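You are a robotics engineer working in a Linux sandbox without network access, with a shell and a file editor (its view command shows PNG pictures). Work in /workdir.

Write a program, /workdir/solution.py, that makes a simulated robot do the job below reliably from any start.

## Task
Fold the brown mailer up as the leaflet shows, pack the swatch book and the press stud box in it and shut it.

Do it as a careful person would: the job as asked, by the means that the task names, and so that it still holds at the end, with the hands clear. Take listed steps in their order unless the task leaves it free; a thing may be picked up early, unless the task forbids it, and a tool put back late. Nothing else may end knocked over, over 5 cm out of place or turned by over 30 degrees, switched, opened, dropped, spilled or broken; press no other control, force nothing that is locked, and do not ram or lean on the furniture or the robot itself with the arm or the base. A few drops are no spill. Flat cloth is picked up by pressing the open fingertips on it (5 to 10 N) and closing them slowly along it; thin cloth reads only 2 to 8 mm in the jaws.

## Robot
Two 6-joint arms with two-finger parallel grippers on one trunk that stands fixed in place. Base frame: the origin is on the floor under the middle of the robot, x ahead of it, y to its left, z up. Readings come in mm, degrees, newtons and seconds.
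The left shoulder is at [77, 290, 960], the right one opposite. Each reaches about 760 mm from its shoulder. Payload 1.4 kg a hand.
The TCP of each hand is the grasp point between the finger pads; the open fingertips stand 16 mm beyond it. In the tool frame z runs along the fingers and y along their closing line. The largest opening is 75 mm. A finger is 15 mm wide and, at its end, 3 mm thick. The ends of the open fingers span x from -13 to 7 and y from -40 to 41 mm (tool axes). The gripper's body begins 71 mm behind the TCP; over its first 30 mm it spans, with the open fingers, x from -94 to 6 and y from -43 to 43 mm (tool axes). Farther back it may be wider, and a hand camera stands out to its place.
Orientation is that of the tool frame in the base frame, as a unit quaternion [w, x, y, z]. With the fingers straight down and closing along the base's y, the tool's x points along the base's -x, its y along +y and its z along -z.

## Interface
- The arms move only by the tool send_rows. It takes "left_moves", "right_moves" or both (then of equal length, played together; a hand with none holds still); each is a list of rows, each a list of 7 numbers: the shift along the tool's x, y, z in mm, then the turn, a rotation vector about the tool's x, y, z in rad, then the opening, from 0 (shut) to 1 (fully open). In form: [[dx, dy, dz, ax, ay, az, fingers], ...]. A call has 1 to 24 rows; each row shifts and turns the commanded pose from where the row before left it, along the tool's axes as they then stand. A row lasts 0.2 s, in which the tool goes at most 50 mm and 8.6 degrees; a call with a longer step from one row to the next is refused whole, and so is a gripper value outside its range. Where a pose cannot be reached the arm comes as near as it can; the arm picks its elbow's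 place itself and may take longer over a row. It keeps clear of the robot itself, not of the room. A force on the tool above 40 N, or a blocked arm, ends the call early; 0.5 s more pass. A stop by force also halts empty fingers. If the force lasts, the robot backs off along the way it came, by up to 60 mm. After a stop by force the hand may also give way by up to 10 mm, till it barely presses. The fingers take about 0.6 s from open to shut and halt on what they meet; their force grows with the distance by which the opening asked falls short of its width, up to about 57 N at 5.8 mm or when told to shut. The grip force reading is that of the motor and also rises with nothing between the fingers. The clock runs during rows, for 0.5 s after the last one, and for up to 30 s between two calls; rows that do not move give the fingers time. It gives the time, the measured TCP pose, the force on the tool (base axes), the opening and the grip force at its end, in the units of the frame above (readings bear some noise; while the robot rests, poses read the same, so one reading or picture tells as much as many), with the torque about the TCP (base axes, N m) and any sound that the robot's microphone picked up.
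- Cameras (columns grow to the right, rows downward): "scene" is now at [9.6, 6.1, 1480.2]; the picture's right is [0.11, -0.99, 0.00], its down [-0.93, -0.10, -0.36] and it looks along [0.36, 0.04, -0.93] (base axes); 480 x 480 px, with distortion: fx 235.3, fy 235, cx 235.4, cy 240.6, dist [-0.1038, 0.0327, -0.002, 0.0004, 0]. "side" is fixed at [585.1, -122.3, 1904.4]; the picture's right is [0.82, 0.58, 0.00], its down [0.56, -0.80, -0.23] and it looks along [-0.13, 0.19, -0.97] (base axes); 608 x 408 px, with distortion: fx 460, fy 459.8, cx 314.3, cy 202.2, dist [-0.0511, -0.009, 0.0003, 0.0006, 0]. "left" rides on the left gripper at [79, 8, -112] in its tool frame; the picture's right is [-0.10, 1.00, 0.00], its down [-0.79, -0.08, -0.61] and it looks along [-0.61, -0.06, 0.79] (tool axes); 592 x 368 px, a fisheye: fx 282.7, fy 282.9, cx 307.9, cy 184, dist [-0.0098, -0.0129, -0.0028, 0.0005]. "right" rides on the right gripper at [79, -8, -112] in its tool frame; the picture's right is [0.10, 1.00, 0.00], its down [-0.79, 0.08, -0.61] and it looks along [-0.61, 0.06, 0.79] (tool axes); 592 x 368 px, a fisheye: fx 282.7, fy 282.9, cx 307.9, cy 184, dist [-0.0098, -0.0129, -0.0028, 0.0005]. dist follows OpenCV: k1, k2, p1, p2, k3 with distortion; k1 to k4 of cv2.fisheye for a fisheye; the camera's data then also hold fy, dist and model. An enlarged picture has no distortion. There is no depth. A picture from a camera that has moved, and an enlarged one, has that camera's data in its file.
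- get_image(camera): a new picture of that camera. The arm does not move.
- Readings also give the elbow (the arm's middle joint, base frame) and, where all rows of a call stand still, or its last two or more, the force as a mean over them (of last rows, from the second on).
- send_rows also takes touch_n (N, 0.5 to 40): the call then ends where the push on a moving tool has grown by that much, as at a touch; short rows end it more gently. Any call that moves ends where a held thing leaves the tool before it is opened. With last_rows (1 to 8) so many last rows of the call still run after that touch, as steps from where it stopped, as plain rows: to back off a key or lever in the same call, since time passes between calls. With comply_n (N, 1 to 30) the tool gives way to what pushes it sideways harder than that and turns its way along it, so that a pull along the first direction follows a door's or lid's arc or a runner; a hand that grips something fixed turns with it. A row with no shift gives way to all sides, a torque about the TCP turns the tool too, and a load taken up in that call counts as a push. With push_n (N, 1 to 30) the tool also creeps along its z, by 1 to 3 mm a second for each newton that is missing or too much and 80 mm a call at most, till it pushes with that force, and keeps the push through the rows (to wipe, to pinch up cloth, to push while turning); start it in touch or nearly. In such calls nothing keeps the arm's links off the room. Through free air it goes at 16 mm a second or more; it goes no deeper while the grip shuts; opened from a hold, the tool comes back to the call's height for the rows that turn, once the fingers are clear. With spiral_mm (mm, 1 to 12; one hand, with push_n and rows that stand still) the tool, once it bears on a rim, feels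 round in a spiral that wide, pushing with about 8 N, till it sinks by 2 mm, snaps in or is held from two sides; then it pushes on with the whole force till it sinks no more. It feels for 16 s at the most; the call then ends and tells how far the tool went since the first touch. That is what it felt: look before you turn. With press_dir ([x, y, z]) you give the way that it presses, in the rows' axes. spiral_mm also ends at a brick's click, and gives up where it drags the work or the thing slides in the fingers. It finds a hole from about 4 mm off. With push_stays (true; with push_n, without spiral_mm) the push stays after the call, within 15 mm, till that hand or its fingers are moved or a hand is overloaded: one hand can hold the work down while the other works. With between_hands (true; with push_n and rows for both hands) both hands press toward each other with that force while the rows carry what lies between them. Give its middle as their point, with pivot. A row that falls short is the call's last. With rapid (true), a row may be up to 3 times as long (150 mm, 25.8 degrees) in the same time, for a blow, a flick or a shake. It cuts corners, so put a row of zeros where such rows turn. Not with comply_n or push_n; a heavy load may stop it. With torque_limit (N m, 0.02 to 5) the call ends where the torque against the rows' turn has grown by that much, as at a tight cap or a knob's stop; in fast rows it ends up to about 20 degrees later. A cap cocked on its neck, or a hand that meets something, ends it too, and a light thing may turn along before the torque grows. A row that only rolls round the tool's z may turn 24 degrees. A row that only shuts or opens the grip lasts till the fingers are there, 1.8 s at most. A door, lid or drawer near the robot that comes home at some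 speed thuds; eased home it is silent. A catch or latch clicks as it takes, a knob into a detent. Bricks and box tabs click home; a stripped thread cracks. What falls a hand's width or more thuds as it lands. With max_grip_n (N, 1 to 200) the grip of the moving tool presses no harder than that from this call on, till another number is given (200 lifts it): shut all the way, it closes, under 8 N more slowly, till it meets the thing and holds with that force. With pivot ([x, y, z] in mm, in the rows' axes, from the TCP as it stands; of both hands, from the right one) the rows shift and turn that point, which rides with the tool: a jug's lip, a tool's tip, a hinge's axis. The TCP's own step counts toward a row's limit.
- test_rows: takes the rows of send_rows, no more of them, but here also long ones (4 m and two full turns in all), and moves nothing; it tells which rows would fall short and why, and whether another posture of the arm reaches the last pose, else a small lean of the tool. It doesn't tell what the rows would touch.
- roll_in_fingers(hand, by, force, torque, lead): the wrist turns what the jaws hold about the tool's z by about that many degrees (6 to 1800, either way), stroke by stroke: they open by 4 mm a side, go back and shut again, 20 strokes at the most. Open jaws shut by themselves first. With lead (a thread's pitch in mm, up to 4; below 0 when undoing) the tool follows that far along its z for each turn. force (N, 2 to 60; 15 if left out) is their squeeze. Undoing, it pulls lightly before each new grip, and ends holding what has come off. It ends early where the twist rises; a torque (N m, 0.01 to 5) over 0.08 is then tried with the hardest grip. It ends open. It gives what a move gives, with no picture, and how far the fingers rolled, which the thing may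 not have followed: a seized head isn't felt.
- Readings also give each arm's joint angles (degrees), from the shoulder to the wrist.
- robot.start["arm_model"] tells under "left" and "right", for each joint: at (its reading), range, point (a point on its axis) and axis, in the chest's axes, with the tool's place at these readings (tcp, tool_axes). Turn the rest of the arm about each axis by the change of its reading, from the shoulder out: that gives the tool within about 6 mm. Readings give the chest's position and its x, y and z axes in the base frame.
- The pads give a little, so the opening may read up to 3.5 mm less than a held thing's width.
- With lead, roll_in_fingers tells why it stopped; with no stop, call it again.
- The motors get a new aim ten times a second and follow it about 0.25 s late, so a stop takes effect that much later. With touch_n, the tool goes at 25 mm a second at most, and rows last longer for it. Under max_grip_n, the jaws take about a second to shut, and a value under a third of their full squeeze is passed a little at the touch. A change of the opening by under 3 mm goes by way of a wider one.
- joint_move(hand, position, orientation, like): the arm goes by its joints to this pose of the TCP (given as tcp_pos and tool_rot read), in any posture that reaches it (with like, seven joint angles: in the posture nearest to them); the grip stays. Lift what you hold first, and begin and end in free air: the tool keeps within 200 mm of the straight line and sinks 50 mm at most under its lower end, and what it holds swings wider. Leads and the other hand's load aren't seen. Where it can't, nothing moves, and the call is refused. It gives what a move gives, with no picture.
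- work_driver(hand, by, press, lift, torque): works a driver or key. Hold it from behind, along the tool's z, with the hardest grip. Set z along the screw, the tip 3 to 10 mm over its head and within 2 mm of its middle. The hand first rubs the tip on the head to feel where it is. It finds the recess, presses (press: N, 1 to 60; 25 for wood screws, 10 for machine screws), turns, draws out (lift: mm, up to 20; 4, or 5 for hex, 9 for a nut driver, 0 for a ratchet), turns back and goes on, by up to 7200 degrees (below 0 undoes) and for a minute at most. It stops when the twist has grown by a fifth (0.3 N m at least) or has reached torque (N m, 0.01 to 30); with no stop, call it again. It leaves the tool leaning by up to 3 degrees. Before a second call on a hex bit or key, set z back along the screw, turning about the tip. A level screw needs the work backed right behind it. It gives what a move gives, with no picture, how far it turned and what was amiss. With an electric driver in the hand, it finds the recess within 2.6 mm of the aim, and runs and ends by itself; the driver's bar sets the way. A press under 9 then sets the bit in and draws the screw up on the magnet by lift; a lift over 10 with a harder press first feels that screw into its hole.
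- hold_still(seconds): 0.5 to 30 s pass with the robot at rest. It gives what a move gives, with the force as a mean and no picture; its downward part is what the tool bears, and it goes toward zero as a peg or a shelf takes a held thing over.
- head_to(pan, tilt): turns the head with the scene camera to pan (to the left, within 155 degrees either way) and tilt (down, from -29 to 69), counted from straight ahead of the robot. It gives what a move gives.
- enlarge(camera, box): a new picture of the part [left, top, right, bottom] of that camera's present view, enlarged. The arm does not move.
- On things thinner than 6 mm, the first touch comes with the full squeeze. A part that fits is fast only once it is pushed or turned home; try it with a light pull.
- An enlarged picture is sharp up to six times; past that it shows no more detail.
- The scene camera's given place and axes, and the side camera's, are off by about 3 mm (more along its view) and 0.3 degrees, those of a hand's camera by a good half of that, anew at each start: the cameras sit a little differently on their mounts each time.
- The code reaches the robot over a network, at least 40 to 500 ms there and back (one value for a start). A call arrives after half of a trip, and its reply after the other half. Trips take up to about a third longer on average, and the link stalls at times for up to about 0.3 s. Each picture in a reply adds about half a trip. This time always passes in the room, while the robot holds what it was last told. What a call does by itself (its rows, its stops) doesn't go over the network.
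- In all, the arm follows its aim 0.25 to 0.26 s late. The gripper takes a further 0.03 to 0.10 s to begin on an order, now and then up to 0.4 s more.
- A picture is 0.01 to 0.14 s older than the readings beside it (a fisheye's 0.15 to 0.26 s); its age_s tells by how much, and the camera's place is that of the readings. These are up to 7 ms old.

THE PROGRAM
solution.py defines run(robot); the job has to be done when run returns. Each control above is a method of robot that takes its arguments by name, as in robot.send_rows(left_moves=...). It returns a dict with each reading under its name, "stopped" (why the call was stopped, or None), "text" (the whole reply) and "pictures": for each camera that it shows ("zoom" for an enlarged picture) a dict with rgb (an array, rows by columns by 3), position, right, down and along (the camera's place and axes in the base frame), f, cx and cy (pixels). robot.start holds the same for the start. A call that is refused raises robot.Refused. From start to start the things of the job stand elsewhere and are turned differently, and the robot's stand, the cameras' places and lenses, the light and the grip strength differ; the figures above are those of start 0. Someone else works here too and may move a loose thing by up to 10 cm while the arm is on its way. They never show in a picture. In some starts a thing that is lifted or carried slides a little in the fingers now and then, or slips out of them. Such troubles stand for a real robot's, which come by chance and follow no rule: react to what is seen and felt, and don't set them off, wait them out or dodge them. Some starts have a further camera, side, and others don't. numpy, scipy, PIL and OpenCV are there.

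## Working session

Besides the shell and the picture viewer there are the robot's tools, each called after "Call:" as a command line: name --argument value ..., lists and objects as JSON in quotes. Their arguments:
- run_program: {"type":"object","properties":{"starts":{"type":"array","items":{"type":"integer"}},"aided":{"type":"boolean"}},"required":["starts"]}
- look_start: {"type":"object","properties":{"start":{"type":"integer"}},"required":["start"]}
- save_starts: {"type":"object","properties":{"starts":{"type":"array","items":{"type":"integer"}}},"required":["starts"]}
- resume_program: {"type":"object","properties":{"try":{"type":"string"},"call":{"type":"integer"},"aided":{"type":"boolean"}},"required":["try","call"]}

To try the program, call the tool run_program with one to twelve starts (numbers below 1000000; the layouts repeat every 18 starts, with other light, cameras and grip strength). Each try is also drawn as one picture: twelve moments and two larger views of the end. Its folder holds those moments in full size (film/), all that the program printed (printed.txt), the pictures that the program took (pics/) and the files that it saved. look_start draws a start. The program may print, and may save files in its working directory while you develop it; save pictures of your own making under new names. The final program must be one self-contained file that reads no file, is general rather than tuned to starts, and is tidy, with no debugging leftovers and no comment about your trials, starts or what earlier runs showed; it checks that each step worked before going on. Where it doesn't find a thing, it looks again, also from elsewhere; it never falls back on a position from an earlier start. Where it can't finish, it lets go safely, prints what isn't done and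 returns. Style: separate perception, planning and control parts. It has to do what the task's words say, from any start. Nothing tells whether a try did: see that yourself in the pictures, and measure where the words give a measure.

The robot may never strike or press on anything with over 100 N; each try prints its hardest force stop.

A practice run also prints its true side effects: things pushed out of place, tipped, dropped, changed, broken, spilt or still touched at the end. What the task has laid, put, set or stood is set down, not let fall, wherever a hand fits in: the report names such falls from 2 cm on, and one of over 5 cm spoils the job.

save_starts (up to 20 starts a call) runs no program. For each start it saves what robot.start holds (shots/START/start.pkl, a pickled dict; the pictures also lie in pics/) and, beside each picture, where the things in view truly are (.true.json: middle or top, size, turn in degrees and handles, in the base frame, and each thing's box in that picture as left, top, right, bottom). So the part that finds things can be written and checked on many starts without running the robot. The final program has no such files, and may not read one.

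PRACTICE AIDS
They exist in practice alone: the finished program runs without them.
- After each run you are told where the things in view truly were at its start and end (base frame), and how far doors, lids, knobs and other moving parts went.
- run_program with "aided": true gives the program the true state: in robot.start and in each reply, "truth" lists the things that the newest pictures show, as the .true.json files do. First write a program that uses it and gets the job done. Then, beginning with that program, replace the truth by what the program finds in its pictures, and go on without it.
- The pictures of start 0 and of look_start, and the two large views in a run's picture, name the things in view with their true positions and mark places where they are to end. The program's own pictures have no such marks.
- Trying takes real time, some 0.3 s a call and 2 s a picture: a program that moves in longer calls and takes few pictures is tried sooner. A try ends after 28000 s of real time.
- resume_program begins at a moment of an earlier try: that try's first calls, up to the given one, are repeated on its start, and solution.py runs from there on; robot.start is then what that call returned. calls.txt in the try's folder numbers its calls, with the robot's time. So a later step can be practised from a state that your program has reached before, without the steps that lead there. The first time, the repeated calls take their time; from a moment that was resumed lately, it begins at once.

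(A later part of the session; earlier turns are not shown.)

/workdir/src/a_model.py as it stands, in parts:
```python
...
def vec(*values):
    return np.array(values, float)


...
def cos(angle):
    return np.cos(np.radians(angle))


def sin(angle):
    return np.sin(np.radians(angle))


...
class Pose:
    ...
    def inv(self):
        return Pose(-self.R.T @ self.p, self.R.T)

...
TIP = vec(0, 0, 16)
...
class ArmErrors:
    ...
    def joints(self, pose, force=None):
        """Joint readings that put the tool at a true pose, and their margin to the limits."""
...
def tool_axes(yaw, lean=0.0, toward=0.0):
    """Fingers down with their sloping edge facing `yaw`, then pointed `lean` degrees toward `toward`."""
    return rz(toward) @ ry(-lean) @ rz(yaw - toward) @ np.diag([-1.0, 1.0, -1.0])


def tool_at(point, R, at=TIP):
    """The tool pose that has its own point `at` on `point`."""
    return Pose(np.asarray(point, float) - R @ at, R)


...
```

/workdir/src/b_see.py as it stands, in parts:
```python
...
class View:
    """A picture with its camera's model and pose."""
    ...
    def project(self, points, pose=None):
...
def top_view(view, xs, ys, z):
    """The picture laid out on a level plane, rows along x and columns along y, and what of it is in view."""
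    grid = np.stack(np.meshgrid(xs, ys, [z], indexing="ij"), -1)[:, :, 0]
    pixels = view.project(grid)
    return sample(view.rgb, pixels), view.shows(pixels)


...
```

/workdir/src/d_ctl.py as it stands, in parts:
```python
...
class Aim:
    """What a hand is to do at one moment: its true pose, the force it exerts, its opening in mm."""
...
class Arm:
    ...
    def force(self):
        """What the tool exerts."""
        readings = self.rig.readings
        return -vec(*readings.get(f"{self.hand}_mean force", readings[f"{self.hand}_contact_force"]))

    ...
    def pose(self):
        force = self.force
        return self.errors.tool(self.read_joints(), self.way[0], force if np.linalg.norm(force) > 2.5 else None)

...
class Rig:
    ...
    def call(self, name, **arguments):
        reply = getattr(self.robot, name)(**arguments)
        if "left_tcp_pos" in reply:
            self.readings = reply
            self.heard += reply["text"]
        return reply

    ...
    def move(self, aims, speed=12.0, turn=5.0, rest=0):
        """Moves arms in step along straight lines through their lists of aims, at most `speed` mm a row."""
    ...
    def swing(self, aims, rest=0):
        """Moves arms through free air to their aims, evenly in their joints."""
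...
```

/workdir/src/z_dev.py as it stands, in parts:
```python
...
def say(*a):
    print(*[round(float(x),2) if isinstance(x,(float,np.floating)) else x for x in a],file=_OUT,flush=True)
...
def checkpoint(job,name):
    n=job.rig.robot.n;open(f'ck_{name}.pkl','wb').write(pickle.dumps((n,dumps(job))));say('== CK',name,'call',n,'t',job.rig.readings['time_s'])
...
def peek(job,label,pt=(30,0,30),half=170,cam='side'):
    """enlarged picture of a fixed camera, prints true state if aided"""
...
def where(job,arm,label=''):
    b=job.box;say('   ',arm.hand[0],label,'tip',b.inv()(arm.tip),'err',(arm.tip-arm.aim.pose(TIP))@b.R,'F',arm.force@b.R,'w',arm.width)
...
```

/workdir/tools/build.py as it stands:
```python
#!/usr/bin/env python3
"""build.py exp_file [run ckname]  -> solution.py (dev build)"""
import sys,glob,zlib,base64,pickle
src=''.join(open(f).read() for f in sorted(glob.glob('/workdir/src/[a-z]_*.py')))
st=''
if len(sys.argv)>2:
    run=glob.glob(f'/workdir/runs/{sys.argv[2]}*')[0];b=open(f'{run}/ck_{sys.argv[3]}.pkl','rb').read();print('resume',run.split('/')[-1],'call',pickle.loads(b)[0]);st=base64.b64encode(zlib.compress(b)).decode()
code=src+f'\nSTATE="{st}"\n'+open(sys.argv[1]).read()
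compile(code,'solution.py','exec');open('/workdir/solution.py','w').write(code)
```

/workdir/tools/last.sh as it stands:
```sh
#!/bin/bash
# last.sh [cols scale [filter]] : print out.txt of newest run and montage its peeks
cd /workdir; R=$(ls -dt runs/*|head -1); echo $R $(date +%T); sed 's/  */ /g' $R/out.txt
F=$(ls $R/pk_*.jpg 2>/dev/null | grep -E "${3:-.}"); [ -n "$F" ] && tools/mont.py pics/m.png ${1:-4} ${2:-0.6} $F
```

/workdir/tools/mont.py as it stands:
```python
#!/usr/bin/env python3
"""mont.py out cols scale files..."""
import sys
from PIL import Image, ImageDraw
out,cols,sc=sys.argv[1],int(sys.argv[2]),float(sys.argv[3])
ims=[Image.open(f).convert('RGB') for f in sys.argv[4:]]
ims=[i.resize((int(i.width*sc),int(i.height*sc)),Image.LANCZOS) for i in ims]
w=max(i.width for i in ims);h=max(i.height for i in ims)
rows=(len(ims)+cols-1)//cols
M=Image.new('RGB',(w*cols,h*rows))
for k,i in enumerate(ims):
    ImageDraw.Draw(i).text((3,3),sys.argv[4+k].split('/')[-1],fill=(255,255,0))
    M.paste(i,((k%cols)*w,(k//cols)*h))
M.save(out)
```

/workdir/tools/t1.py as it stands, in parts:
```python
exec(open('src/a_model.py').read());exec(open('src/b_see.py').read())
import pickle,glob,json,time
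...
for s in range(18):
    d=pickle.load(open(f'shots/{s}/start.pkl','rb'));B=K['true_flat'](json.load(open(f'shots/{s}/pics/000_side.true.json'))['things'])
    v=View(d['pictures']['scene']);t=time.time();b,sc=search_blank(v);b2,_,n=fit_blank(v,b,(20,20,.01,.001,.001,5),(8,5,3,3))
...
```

View /workdir/pics/m.png

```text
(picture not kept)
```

```bash
cd /workdir
sed -i "s/and 'allow a turn' not in a}/and 'allow a turn' not in a and 'of its own' not in a}/" src/z_dev.py
cat > exp/e2.py <<'E'
def experiment(job):
    rig=job.rig;L,R=rig.arms
    B=job.box
    def A(p,Rm,f=(0,0,0),g=None,at=TIP): return Aim(B@tool_at(p,Rm,at),B.R@vec(*f),g)
    for name,yaw,lean,g in(('c5',0,5,0),('c15',0,15,0),('o20',0,20,60),('o35',0,35,40),('o50',0,50,30),('o60',0,60,30),('cx',90,0,0)):
        RR=tool_axes(yaw,lean,90);at=vec(0,-g/2-(1.5 if g else 0),16)
        if R.errors.joints(A((0,-247,1),RR,at=at).pose)[1]<2: say(name,'no reach');continue
        rig.move({R:[A((0,-245,20),RR,g=g,at=at)]},speed=25,turn=8)
        rig.move({R:[A((0,-243,1),RR,(0,0,-1),at=at)]},speed=4,rest=3);say(name,'floor',B.inv()(R.pose(at)),R.force@B.R)
        rig.move({R:[A((0,-232,1),RR,(0,2,-1.5),at=at),A((0,-232,1),RR,(0,4,-1.5),at=at)]},speed=4,rest=3);say(name,'push',B.inv()(R.pose(at)),R.force@B.R)
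        rig.move({R:[A((0,-231,14),RR,(0,3.5,0),at=at)]},speed=1.5,rest=3);say(name,'lift',B.inv()(R.pose(at)),R.force@B.R)
        peek(job,name,(0,-170,20),90)
        rig.move({R:[A((0,-260,14),RR,at=at),A((0,-260,40),RR,at=at)]},speed=8);peek(job,name+'rel',(0,-170,20),90)
        R0=tool_axes(0)
        rig.move({R:[A((0,-220,40),R0,g=0),A((0,-220,3),R0,(0,0,-3)),A((0,-220,3),R0,(0,0,-5)),A((0,-220,30),R0)]},speed=12,turn=8)
E
tools/build.py exp/e2.py 006 held
```

```text
resume 006_start13 call 41
```

Call:
resume_program --try "006_start13" --call 41 --aided true

```text
start 13: the program ran to its end; ended at 193 s after 56 calls; force stops 0; side effects: mailer is still touched; picture: runs/007_start13/film.png
truly, at the start (base frame, mm): brown mailer middle [373.0, 2.0, 741.0], turned -81.0 degrees; swatch book middle [355.0, 390.0, 748.0], turned 65.0 degrees; brown mailer inside top [377.0, 2.0, 743.0], turned -81.0 degrees; press stud box middle [308.0, -296.0, 749.0], turned 6.0 degrees; brown mailer left wall top middle [347.0, 168.0, 741.0], turned to 0.0 degrees (shut 90.0, open 0.0); brown mailer left inner wall middle [342.0, 200.0, 741.0], turned to 0.0 degrees (shut 90.0, open 0.0); brown mailer left outer wall middle [353.0, 134.0, 741.0], turned to -0.0 degrees (shut 90.0, open 0.0); brown mailer left back ear middle [441.0, 140.0, 741.0], turned to 0.0 degrees (shut 90.0, open 0.0); brown mailer left front ear middle [267.0, 113.0, 741.0], turned to -0.0 degrees (shut 90.0, open 0.0); brown mailer right front ear middle [305.0, -136.0, 741.0], turned to -0.0 degrees (shut 90.0, open 0.0); brown mailer right outer wall middle [394.0, -131.0, 741.0], turned to -0.0 degrees (shut 90.0, open 0.0); brown mailer right wall top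 middle [399.0, -164.0, 741.0], turned to 0.0 degrees (shut 90.0, open 0.0); brown mailer front wall middle [285.0, -12.0, 741.0], turned to 0.0 degrees (shut 90.0, open 0.0); brown mailer left lid wing middle [532.0, 142.0, 741.0], turned to 0.0 degrees (shut 90.0, open 0.0); brown mailer right inner wall middle [404.0, -197.0, 741.0], turned to 0.0 degrees (shut 90.0, open 0.0); brown mailer back wall middle [462.0, 15.0, 741.0], turned to -0.0 degrees (shut 90.0, open 0.0)
truly, at the end (base frame, mm): brown mailer middle [373.0, 2.0, 741.0], turned -81.0 degrees; swatch book middle [355.0, 390.0, 748.0], turned 65.0 degrees; brown mailer inside top [377.0, 3.0, 743.0], turned -81.0 degrees; press stud box middle [308.0, -296.0, 749.0], turned 6.0 degrees; brown mailer right inner wall middle [404.0, -197.0, 741.0], turned to 0.1 degrees (shut 90.0, open 0.0); brown mailer right wall top middle [399.0, -164.0, 742.0], turned to -0.1 degrees (shut 90.0, open 0.0); brown mailer left outer wall middle [353.0, 135.0, 742.0], turned to 0.0 degrees (shut 90.0, open 0.0); brown mailer right outer wall middle [394.0, -130.0, 742.0], turned to 0.0 degrees (shut 90.0, open 0.0); brown mailer front wall middle [285.0, -11.0, 742.0], turned to 0.1 degrees (shut 90.0, open 0.0); brown mailer back wall middle [462.0, 16.0, 741.0], turned to 0.0 degrees (shut 90.0, open 0.0); brown mailer left front ear middle [267.0, 113.0, 742.0], turned to 0.0 degrees (shut 90.0, open 0.0); brown mailer left back ear middle [441.0, 140.0, 742.0], turned to 0.0 degrees (shut 90.0, open 0.0); brown mailer left wall top middle [348.0, 168.0, 742.0], turned to -0.0 degrees (shut 90.0, open 0.0); brown mailer right back ear middle [480.0, -109.0, 742.0], turned to 0.0 degrees (shut 90.0, open 0.0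); brown mailer right front ear middle [305.0, -136.0, 742.0], turned to -0.0 degrees (shut 90.0, open 0.0); brown mailer left inner wall middle [343.0, 201.0, 742.0], turned to -0.0 degrees (shut 90.0, open 0.0)
truly, parts that move: brown mailer left wall top turns from 90 (shut) to 0 (open) degrees: 0 at the start, 0 to 0 on the way, -0 at the end; brown mailer left inner wall turns from 90 (shut) to 0 (open) degrees: 0 at the start, 0 to 0 on the way, -0 at the end; brown mailer left outer wall turns from 90 (shut) to 0 (open) degrees: -0 at the start, -0 to -0 on the way, 0 at the end; brown mailer left back ear turns from 90 (shut) to 0 (open) degrees: 0 at the start, 0 to 0 on the way, 0 at the end; brown mailer left front ear turns from 90 (shut) to 0 (open) degrees: -0 at the start, -0 to -0 on the way, 0 at the end; brown mailer right front ear turns from 90 (shut) to 0 (open) degrees: -0 at the start, -0 to -0 on the way, -0 at the end; brown mailer right outer wall turns from 90 (shut) to 0 (open) degrees: -0 at the start, -0 to 3.9 on the way, 0 at the end; brown mailer right wall top turns from 90 (shut) to 0 (open) degrees: 0 at the start, -0.1 to 3.4 on the way, -0.1 at the end
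```

```bash
cd /workdir; tools/last.sh 4 0.55 '[0-9x].jpg'
```

```text
runs/007_start13 14:52:58
c5 floor [ 1.1 -243.6 0.3] [-0.2 0.7 -2.6]
c5 push [ -0. -233.5 0.2] [ 0.5 5. -2.1]
c5 lift [ 1.2 -232.2 14. ] [-0.3 3.5 0.6]
[46] c5 box d[-3. 3. 1.] a0 t0 Ri=2 Ro=4 Rt=2
[48] c5rel box d[-3. 3. 1.] a0 t0 Ri=1
c15 floor [ 0.4 -245.3 0.7] [ 0. 1. -3.2]
c15 push [ 2. -233.5 0.3] [-0.7 4.9 -0.3]
c15 lift [ -1.1 -214.4 16.7] [-0.5 0.1 0.7]
[54] c15 box d[-3. 3. 1.] a0 t0 
[56] c15rel box d[-3. 3. 1.] a0 t0 
o20 floor [ 0.8 -244.7 0.7] [-0.2 0.6 -3. ]
o20 push [ 3.2 -232.4 0.7] [-1.3 4.3 -0.9]
o20 lift [ -0.2 -215.4 16.6] [-0.4 0. 0.6]
[62] o20 box d[-3. 3. 1.] a0 t0 
[64] o20rel box d[-3. 3. 1.] a0 t0 
o35 floor [ 0.7 -244.6 1.5] [ 0.4 0.7 -3.4]
o35 push [ 2.6 -232.5 0.8] [-1. 3.9 -0.5]
o35 lift [ -3.1 -215.9 18.5] [-0.5 0.4 0.5]
[70] o35 box d[-3. 3. 1.] a0 t0 
[72] o35rel box d[-3. 3. 1.] a0 t0 
o50 floor [ 2.7 -245.8 1.5] [-0.2 1.5 -2.6]
o50 push [ 3.4 -231.5 2.6] [-1. 5.3 -1.2]
o50 lift [ 3.5 -230.9 12.1] [-1.4 3.2 0.7]
[78] o50 box d[-3. 3. 1.] a0 t0 Ri=2 Ro=3 Rt=2
[80] o50rel box d[-3. 3. 1.] a0 t0 Ri=1 Rt=1
o60 floor [ 1.2 -244.7 1.5] [ 1.4 0.3 -2.6]
o60 push [ 2.1 -231.7 1.2] [-1.2 3. -0.9]
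o60 lift [ -3.5 -221.1 17.1] [-0.1 0.1 0.1]
[86] o60 box d[-3. 3. 1.] a0 t0 
[88] o60rel box d[-3. 3. 1.] a0 t0 
cx floor [ -3.1 -246. 0.3] [ 1.5 0.4 -4.1]
cx push [ -2.7 -238.9 0.4] [ 0.9 6. -2.5]
cx lift [ -1.8 -237. 13.6] [0.2 3.9 0.6]
[94] cx box d[-3. 3. 1.] a0 t0 Ri=3 Ro=3 Rt=3
[96] cxrel box d[-3. 3. 1.] a0 t0 Ri=1
```

```bash
cd /workdir
cat > exp/e3.py <<'E'
def experiment(job):
    rig=job.rig;L,R=rig.arms
    B=job.box
    def A(p,Rm,f=(0,0,0),g=None,at=TIP): return Aim(B@tool_at(p,Rm,at),B.R@vec(*f),g)
    RL=tool_axes(-90,20,-90);rig.move({L:[A((0,40,3),RL),A((0,40,30),RL)]})
    RL=tool_axes(-90,30,-90);rig.move({L:[A((20,82,30),RL),A((20,82,6),RL),A((20,82,6),RL,(0,0,-15))]})
    RR=tool_axes(90,3,0);y=-60
    rig.swing({R:A((-135,y,60),RR)})
    rig.move({R:[A((-133,y,12),RR)]})
    rig.move({R:[A((-133,y,1),RR,(0,0,-1)),A((-123,y,1),RR,(2,0,-1)),A((-123,y,1),RR,(4,0,-1))]},speed=4,rest=3);where(job,R)
    def arc(th,fr,ft,r=61.3,lean=3):
        return A((-59-r*cos(th)-3,y,r*sin(th)),tool_axes(90,lean,0),fr*vec(cos(th),0,-sin(th))+ft*vec(sin(th),0,cos(th)))
    for th,fr in((10,4),(20,3),(35,2),(50,1)):
        rig.move({R:[arc(th,fr,1)]},speed=2,rest=5);where(job,R);peek(job,f'lift{th}',(-60,0,30),130)
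    rig.move({R:[A((-135,y,45),RR)]},rest=3);peek(job,'rel',(-60,0,30),130)
    checkpoint(job,'a')
    rig.move({R:[A((-135,y,8),tool_axes(90,25,0))]},rest=0)
    def under(th,ft,r=48,off=6):
        return A((-59-r*cos(th)-off*sin(th),y,max(5,1.5+r*sin(th)-off*cos(th))),tool_axes(90,np.interp(th,[20,90,150],[35,20,0]),0),ft*vec(sin(th),0,cos(th)))
    lo=20
    for hi in (70,95,125,150):
        rig.move({R:[under(t,1) for t in np.linspace(lo,hi,6)]},speed=6,rest=5);where(job,R);peek(job,f'push{hi}',(-60,0,30),130)
        lo=max(20,hi-80)
        rig.move({R:[under(t,0) for t in np.linspace(hi,lo,6)]},speed=8,rest=5);where(job,R);peek(job,f'rel{hi}',(-60,0,30),130)
    rig.move({R:[A((-150,y,50),RR)]},rest=3);peek(job,'rel',(-60,0,30),130)
    rig.call('hold_still',seconds=20);peek(job,'wait',(-60,0,30),130)
    checkpoint(job,'b')
E
tools/build.py exp/e3.py 006 held
```

```text
resume 006_start13 call 41
```

Call:
resume_program --try "006_start13" --call 41 --aided true

```text
start 13: the program ran to its end; ended at 173 s after 36 calls; force stops 0; side effects: mailer is still touched; picture: runs/008_start13/film.png
truly, at the start (base frame, mm): brown mailer middle [373.0, 2.0, 741.0], turned -81.0 degrees; swatch book middle [355.0, 390.0, 748.0], turned 65.0 degrees; brown mailer inside top [377.0, 2.0, 743.0], turned -81.0 degrees; press stud box middle [308.0, -296.0, 749.0], turned 6.0 degrees; brown mailer left wall top middle [347.0, 168.0, 741.0], turned to 0.0 degrees (shut 90.0, open 0.0); brown mailer left inner wall middle [342.0, 200.0, 741.0], turned to 0.0 degrees (shut 90.0, open 0.0); brown mailer left outer wall middle [353.0, 134.0, 741.0], turned to -0.0 degrees (shut 90.0, open 0.0); brown mailer left back ear middle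 [441.0, 140.0, 741.0], turned to 0.0 degrees (shut 90.0, open 0.0); brown mailer left front ear middle [267.0, 113.0, 741.0], turned to -0.0 degrees (shut 90.0, open 0.0); brown mailer right front ear middle [305.0, -136.0, 741.0], turned to -0.0 degrees (shut 90.0, open 0.0); brown mailer right outer wall middle [394.0, -131.0, 741.0], turned to -0.0 degrees (shut 90.0, open 0.0); brown mailer right wall top middle [399.0, -164.0, 741.0], turned to 0.0 degrees (shut 90.0, open 0.0); brown mailer front wall middle [285.0, -12.0, 741.0], turned to 0.0 degrees (shut 90.0, open 0.0); brown mailer left lid wing middle [532.0, 142.0, 741.0], turned to 0.0 degrees (shut 90.0, open 0.0); brown mailer right inner wall middle [404.0, -197.0, 741.0], turned to 0.0 degrees (shut 90.0, open 0.0); brown mailer back wall middle [462.0, 15.0, 741.0], turned to -0.0 degrees (shut 90.0, open 0.0)
truly, at the end (base frame, mm): brown mailer middle [376.0, 1.0, 741.0], turned -80.0 degrees; swatch book middle [355.0, 390.0, 748.0], turned 65.0 degrees; brown mailer inside top [380.0, 2.0, 743.0], turned -80.0 degrees; press stud box middle [308.0, -296.0, 749.0], turned 6.0 degrees; brown mailer left outer wall middle [352.0, 133.0, 742.0], turned to 0.0 degrees (shut 90.0, open 0.0); brown mailer left back ear middle [441.0, 141.0, 742.0], turned to 0.0 degrees (shut 90.0, open 0.0); brown mailer left wall top middle [346.0, 167.0, 742.0], turned to -0.0 degrees (shut 90.0, open 0.0); brown mailer front wall middle [289.0, -15.0, 742.0], turned to 0.9 degrees (shut 90.0, open 0.0); brown mailer left front ear middle [267.0, 110.0, 742.0], turned to 0.0 degrees (shut 90.0, open 0.0); brown mailer left inner wall middle [340.0, 199.0, 742.0], turned to -0.0 degrees (shut 90.0, open 0.0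); brown mailer back wall middle [465.0, 17.0, 741.0], turned to 0.0 degrees (shut 90.0, open 0.0); brown mailer right front ear middle [312.0, -138.0, 742.0], turned to -0.0 degrees (shut 90.0, open 0.0); brown mailer left lid wing middle [531.0, 146.0, 741.0], turned to 0.0 degrees (shut 90.0, open 0.0); brown mailer lid middle [551.0, 33.0, 742.0], turned to -0.0 degrees (shut 90.0, open 0.0); brown mailer right outer wall middle [400.0, -130.0, 742.0], turned to 0.0 degrees (shut 90.0, open 0.0); brown mailer right wall top middle [406.0, -164.0, 742.0], turned to -0.0 degrees (shut 90.0, open 0.0)
truly, parts that move: brown mailer left wall top turns from 90 (shut) to 0 (open) degrees: 0 at the start, 0 to 0 on the way, -0 at the end; brown mailer left inner wall turns from 90 (shut) to 0 (open) degrees: 0 at the start, 0 to 0 on the way, -0 at the end; brown mailer left outer wall turns from 90 (shut) to 0 (open) degrees: -0 at the start, -0 to -0 on the way, 0 at the end; brown mailer left back ear turns from 90 (shut) to 0 (open) degrees: 0 at the start, 0 to 0 on the way, 0 at the end; brown mailer left front ear turns from 90 (shut) to 0 (open) degrees: -0 at the start, -0 to -0 on the way, 0 at the end; brown mailer right front ear turns from 90 (shut) to 0 (open) degrees: -0 at the start, -0 to -0 on the way, -0 at the end; brown mailer right outer wall turns from 90 (shut) to 0 (open) degrees: -0 at the start, -0 to -0 on the way, 0 at the end; brown mailer right wall top turns from 90 (shut) to 0 (open) degrees: 0 at the start, 0 to 0 on the way, -0 at the end
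```

```bash
cd /workdir; tools/last.sh 5 0.5
```

```text
runs/008_start13 14:59:10
 r tip [-120.1 -62.9 0.8] err [ 2.9 -2.9 -0.2] F [ 3.7 1.3 -0.3] w 0.0
 r tip [-90.7 -48.4 19.2] err [31.7 11.6 8.6] F [-0.2 -0.5 0.4] w 0.0
[48] lift10 box d[-0. 1. 1.] a1 t0 F=1
 r tip [-93.8 -51.5 26.8] err [25.9 8.5 5.8] F [-0. -0.2 0.5] w 0.0
[50] lift20 box d[-0. 1. 1.] a1 t0 F=1
 r tip [-94.6 -53.7 38.8] err [17.6 6.3 3.6] F [ 0.1 -0.3 0.8] w 0.0
[52] lift35 box d[-0. 1. 1.] a1 t0 F=1
 r tip [-90.3 -54.9 50.5] err [11.1 5.1 3.6] F [0.2 0. 0.4] w 0.0
[54] lift50 box d[-0. 1. 1.] a1 t0 F=1
[56] rel box d[-0. 1. 1.] a1 t0 F=1
== CK a call 56 t 110.2
 # 57 send_rows None {'right hand out of reach, approached as far as the arm can': "row 4 (row 4: the arm would meet the robot's body; short by 3.0 mm and 1.0 degrees)"} []
 r tip [-69.8 -55.4 54.3] err [11.3 4.6 9.7] F [ 0.5 0.7 -0.2] w 0.0
[59] push70 box d[-0. 1. 1.] a1 t0 F=1
 r tip [-105.8 -59.8 19.3] err [0.3 0.2 7. ] F [-0.4 0.1 -0.4] w 0.0
[61] rel70 box d[-0. 1. 1.] a1 t0 F=1
 r tip [-51. -56. 54.3] err [9.8 4. 4.5] F [ 0.4 0.2 -0.3] w 0.0
[63] push95 box d[-0. 1. 1.] a1 t0 F=1
 r tip [-106.6 -59.7 18.8] err [-0.4 0.3 6.6] F [-0.2 0.1 -0.5] w 0.0
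[65] rel95 box d[-0. 1. 1.] a1 t0 F=1
 r tip [-28. -57.3 43.5] err [ 8.3 2.7 -0.8] F [ 1.1 1.1 -0.1] w 0.0
[67] push125 box d[-0. 1. 1.] a1 t0 F=1
 r tip [-95.2 -60. 36.3] err [2. 0. 5.1] F [-0.3 -0.3 -0.3] w 0.0
[69] rel125 box d[-0. 1. 1.] a1 t0 F=1
 r tip [-15.9 -59.9 27.3] err [ 4.5 0.1 -3.4] F [ 1.2 0.6 -0.2] w 0.0
[71] push150 box d[-0. 1. 1.] a1 t0 F=1
 r tip [-76.3 -58.1 49.4] err [4.7 1.9 4.9] F [-0.8 -0.6 0.7] w 0.0
[73] rel150 box d[-0. 1. 1.] a1 t0 F=1
[75] rel box d[-0. 1. 1.] a1 t0 F=1
[77] wait box d[-0. 1. 1.] a1 t0 
== CK b call 77 t 172.7
```

View /workdir/pics/m.png

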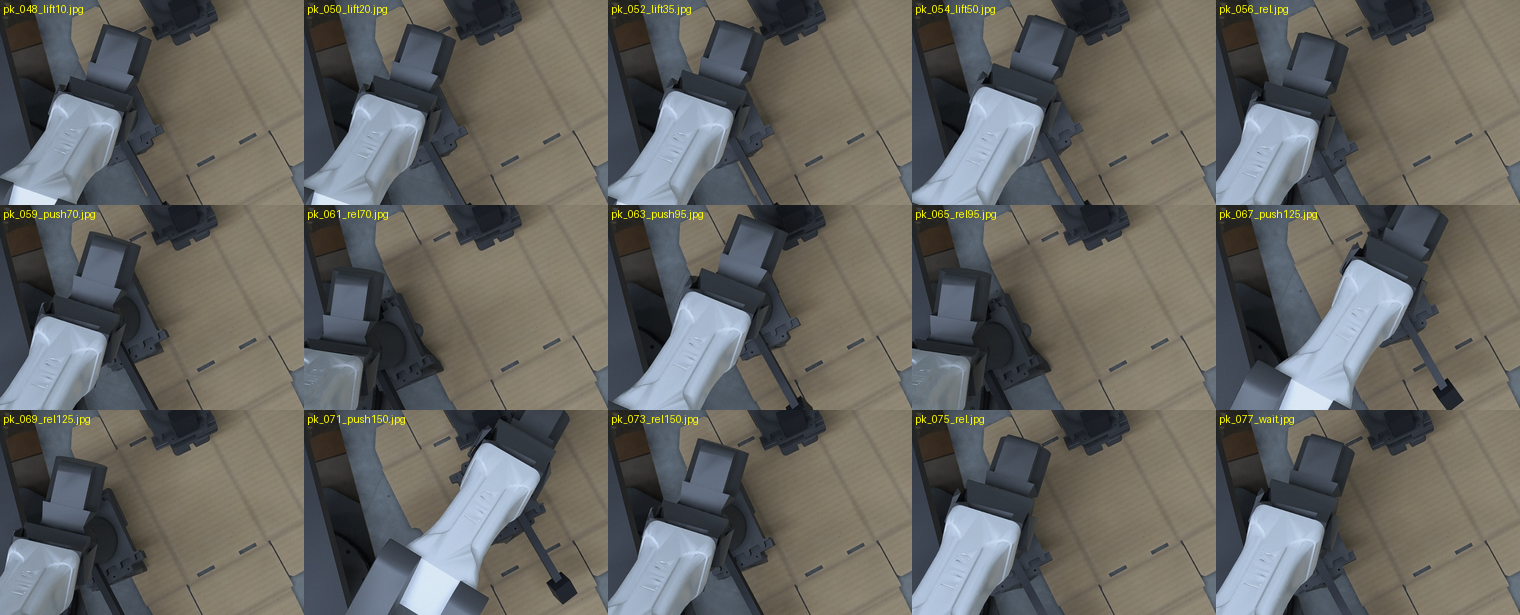

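```bash
cd /workdir; cat > exp/e4.py <<'E'
def experiment(job):
    rig=job.rig;L,R=rig.arms
    B=job.box
    def A(p,Rm,f=(0,0,0),g=None,at=TIP): return Aim(B@tool_at(p,Rm,at),B.R@vec(*f),g)
    def W(l=''): rig.call('hold_still',seconds=1.0);where(job,R,l)
    RL=tool_axes(-90,20,-90);rig.move({L:[A((0,40,3),RL),A((0,40,30),RL)]})
    RL=tool_axes(-90,30,-90);rig.move({L:[A((0,70,30),RL),A((0,70,6),RL),A((0,70,6),RL,(0,0,-22))]})
    RR=tool_axes(0,0,90)
    rig.swing({R:A((0,-260,60),RR)})
    for nm,y,z in(('table',-275,0),('card',-150,3)):
        rig.move({R:[A((0,y,20),RR),A((0,y,z),RR,(0,0,-5))]});W(nm)
        for f in (3,5,7,9): rig.move({R:[A((0,y,z),RR,(0,f-1,-5)),A((0,y,z),RR,(0,f,-5))]});W(nm)
        rig.move({R:[A((0,y,z),RR),A((0,y,20),RR)]})
    RR=tool_axes(0,2,90)
    rig.move({R:[A((0,-245,20),RR)]})
    rig.move({R:[A((0,-243,1),RR,(0,0,-1)),A((0,-232,1),RR,(0,2,-1.5)),A((0,-232,1),RR,(0,4,-1.5))]},speed=4)
    def arc(th,fr,ft,r=128):
        return A((0,-103-r*cos(th)-3,r*sin(th)),RR,fr*vec(0,cos(th),-sin(th))+ft*vec(0,sin(th),cos(th)))
    for th,fr in((7,3.5),(15,3),(25,2),(35,1.5),(45,1)):
        rig.move({R:[arc(th,fr,.3)]},speed=2.5);W();peek(job,f'lift{th}',(0,-130,30),130)
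    rig.move({R:[A((0,-240,80),RR),A((0,-270,60),RR)]},rest=3);peek(job,'rel',(0,-130,30),130)
    rig.call('hold_still',seconds=10);peek(job,'wait',(0,-130,30),130)
    checkpoint(job,'a')
E
tools/build.py exp/e4.py 006 held
```

```text
resume 006_start13 call 41
```

Call:
resume_program --try "006_start13" --call 41 --aided true

```text
start 13: the program ran to its end; ended at 165 s after 46 calls; force stops 0; side effects: mailer is still touched; picture: runs/009_start13/film.png
truly, at the start (base frame, mm): brown mailer middle [373.0, 2.0, 741.0], turned -81.0 degrees; swatch book middle [355.0, 390.0, 748.0], turned 65.0 degrees; brown mailer inside top [377.0, 2.0, 743.0], turned -81.0 degrees; press stud box middle [308.0, -296.0, 749.0], turned 6.0 degrees; brown mailer left wall top middle [347.0, 168.0, 741.0], turned to 0.0 degrees (shut 90.0, open 0.0); brown mailer left inner wall middle [342.0, 200.0, 741.0], turned to 0.0 degrees (shut 90.0, open 0.0); brown mailer left outer wall middle [353.0, 134.0, 741.0], turned to -0.0 degrees (shut 90.0, open 0.0); brown mailer left back ear middle [441.0, 140.0, 741.0], turned to 0.0 degrees (shut 90.0, open 0.0); brown mailer left front ear middle [267.0, 113.0, 741.0], turned to -0.0 degrees (shut 90.0, open 0.0); brown mailer right front ear middle [305.0, -136.0, 741.0], turned to -0.0 degrees (shut 90.0, open 0.0); brown mailer right outer wall middle [394.0, -131.0, 741.0], turned to -0.0 degrees (shut 90.0, open 0.0); brown mailer right wall top middle [399.0, -164.0, 741.0], turned to 0.0 degrees (shut 90.0, open 0.0); brown mailer front wall middle [285.0, -12.0, 741.0], turned to 0.0 degrees (shut 90.0, open 0.0); brown mailer left lid wing middle [532.0, 142.0, 741.0], turned to 0.0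 degrees (shut 90.0, open 0.0); brown mailer right inner wall middle [404.0, -197.0, 741.0], turned to 0.0 degrees (shut 90.0, open 0.0); brown mailer back wall middle [462.0, 15.0, 741.0], turned to -0.0 degrees (shut 90.0, open 0.0)
truly, at the end (base frame, mm): brown mailer middle [373.0, 2.0, 741.0], turned -81.0 degrees; swatch book middle [355.0, 390.0, 748.0], turned 65.0 degrees; brown mailer inside top [377.0, 2.0, 743.0], turned -81.0 degrees; press stud box middle [308.0, -296.0, 749.0], turned 6.0 degrees; brown mailer left outer wall middle [353.0, 134.0, 742.0], turned to 0.1 degrees (shut 90.0, open 0.0); brown mailer left wall top middle [348.0, 168.0, 742.0], turned to -0.0 degrees (shut 90.0, open 0.0); brown mailer right inner wall middle [404.0, -197.0, 742.0], turned to -0.2 degrees (shut 90.0, open 0.0); brown mailer left front ear middle [267.0, 113.0, 742.0], turned to 0.0 degrees (shut 90.0, open 0.0); brown mailer left back ear middle [441.0, 140.0, 742.0], turned to 0.0 degrees (shut 90.0, open 0.0); brown mailer front wall middle [285.0, -12.0, 742.0], turned to 0.1 degrees (shut 90.0, open 0.0); brown mailer back wall middle [462.0, 16.0, 742.0], turned to 0.0 degrees (shut 90.0, open 0.0); brown mailer right wall top middle [399.0, -164.0, 742.0], turned to -0.2 degrees (shut 90.0, open 0.0); brown mailer left inner wall middle [343.0, 201.0, 742.0], turned to -0.0 degrees (shut 90.0, open 0.0); brown mailer right outer wall middle [394.0, -131.0, 742.0], turned to 0.2 degrees (shut 90.0, open 0.0); brown mailer right front ear middle [305.0, -136.0, 742.0], turned to -0.0 degrees (shut 90.0, open 0.0); brown mailer right back ear middle [480.0, -109.0, 742.0], turned to -0.0 degrees (shut 90.0, open 0.0)
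truly, parts that move: brown mailer left wall top turns from 90 (shut) to 0 (open) degrees: 0 at the start, 0 to 0 on the way, -0 at the end; brown mailer left inner wall turns from 90 (shut) to 0 (open) degrees: 0 at the start, 0 to 0 on the way, -0 at the end; brown mailer left outer wall turns from 90 (shut) to 0 (open) degrees: -0 at the start, -0 to 0.1 on the way, 0.1 at the end; brown mailer left back ear turns from 90 (shut) to 0 (open) degrees: 0 at the start, 0 to 0 on the way, 0 at the end; brown mailer left front ear turns from 90 (shut) to 0 (open) degrees: -0 at the start, -0 to -0 on the way, 0 at the end; brown mailer right front ear turns from 90 (shut) to 0 (open) degrees: -0 at the start, -0 to -0 on the way, -0 at the end; brown mailer right outer wall turns from 90 (shut) to 0 (open) degrees: -0 at the start, -0 to 8.5 on the way, 0.2 at the end; brown mailer right wall top turns from 90 (shut) to 0 (open) degrees: 0 at the start, -0.3 to 6.2 on the way, -0.2 at the end
```

```bash
cd /workdir; tools/last.sh 4 0.5
```

```text
runs/009_start13 15:03:14
 r table tip [ -1.5 -273.4 0.5] err [-1.5 1.6 0.5] F [ 0.2 -0.8 -7. ] w 0.0
 r table tip [ -2.2 -272.6 0.2] err [-2.2 2.4 0.2] F [ 0.9 2.5 -7. ] w 0.0
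 r table tip [ -1.9 -273. 0.4] err [-1.9 2. 0.4] F [ 0.4 4.5 -7.4] w 0.0
 r table tip [ -1.7 -270.8 0.6] err [-1.7 4.2 0.6] F [ 0.6 5.4 -7. ] w 0.0
 r table tip [ -1.3 -264.5 0.9] err [-1.3 10.5 0.9] F [ 0.1 6.2 -8.4] w 0.0
 r card tip [ -0.3 -151.6 3.1] err [-0.3 -1.6 0.1] F [ 0.9 0.8 -6.4] w 0.0
 r card tip [ 0.2 -151. 3.5] err [ 0.2 -1. 0.5] F [-0.1 3.3 -8. ] w 0.0
 r card tip [ 0.3 -151.3 3.5] err [ 0.3 -1.3 0.5] F [-0.5 5.4 -7.5] w 0.0
 r card tip [ 1.5 -124.5 3.3] err [ 1.5 25.5 0.3] F [ 0.3 3. -4.7] w 0.0
 r card tip [ 8. -100.7 3.2] err [ 8. 49.3 0.2] F [ 0.3 0.8 -1.5] w 0.0
 r tip [ 0.5 -230.8 15.1] err [ 0.5 2.2 -0.5] F [0. 3. 0.4] w 0.0
[71] lift7 box d[-3. 3. 1.] a0 t0 Ri=2 Ro=4 Rt=3
 r tip [ 0.7 -228.4 31.3] err [ 0.7 1.2 -1.8] F [0.1 3. 0.6] w 0.0
[74] lift15 box d[-3. 3. 1.] a0 t0 Ri=6 Ro=8 Rt=6
 r tip [ 0.9 -213.4 52.2] err [ 0.9 8.6 -1.9] F [-0. 0.2 0.8] w 0.0
[77] lift25 box d[-3. 3. 1.] a0 t0 
 r tip [ 1. -203.6 72.1] err [ 1. 7.3 -1.3] F [-0. 0.1 0.7] w 0.0
[80] lift35 box d[-3. 3. 1.] a0 t0 
 r tip [ 0.2 -191.7 89.4] err [ 0.2 4.8 -1.1] F [-0.2 0.3 0.7] w 0.0
[83] lift45 box d[-3. 3. 1.] a0 t0 
[85] rel box d[-3. 3. 1.] a0 t0 
[87] wait box d[-3. 3. 1.] a0 t0 
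== CK a call 87 t 164.9
```

```bash
cd /workdir
cat > tools/t2.py <<'E'
exec(open('src/a_model.py').read());exec(open('src/b_see.py').read())
import pickle
ims=[]
for s in (5,13,9,10,2,7,12,16,6):
    d=pickle.load(open(f'shots/{s}/start.pkl','rb'));v=View(d['pictures']['side'])
    xs,ys=np.arange(1000,0,-3.),np.arange(900,-650,-3.)
    im,ok=top_view(v,xs,ys,740);im=(im*ok[...,None])[...,::-1].astype('uint8').copy();g=im.copy()
    for x in range(0,1000,100): cv2.line(g,(0,(1000-x)//3),(999,(1000-x)//3),(0,255,255));cv2.putText(im,str(x),(0,(1000-x)//3),0,.35,(0,255,255))
    for y in range(-600,900,100): cv2.line(g,((900-y)//3,0),((900-y)//3,999),(0,255,255));cv2.putText(im,str(y//100),((900-y)//3,10),0,.35,(0,255,255))
    cv2.putText(im,str(s),(40,40),0,1,(0,0,255),2);ims.append(cv2.addWeighted(im,.8,g,.2,0))
cv2.imwrite('pics/m.png',np.vstack([np.hstack(ims[i:i+3]) for i in(0,3,6)]))
# plate corners, start 0: scene / side pixels
d=pickle.load(open('shots/0/start.pkl','rb'));V=[View(d['pictures'][c]) for c in('scene','side')]
for px in (((409,383),(21,263)),):
    print(least_squares(lambda p:np.r_[V[0].project(p)-px[0],V[1].project(p)-px[1]],[0,0,900]).x)
for px in((86,306),(305,33),(91,316)):
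  for z in(880,893):print(px,z,least_squares(lambda p:V[1].project(np.r_[p,z])-px,[0,0]).x)
E
python3 tools/t2.py
```

```text
[ -79.08589938 -459.22421328  797.39046223]
(86, 306) 880 [ 168.3988985  -406.47792288]
(86, 306) 893 [ 173.68698355 -402.87160406]
(305, 33) 880 [172.17909672 422.6975409 ]
(305, 33) 893 [177.41920971 415.78132845]
(91, 316) 880 [ 191.77790288 -416.1988813 ]
(91, 316) 893 [ 196.76930005 -412.46920007]
```

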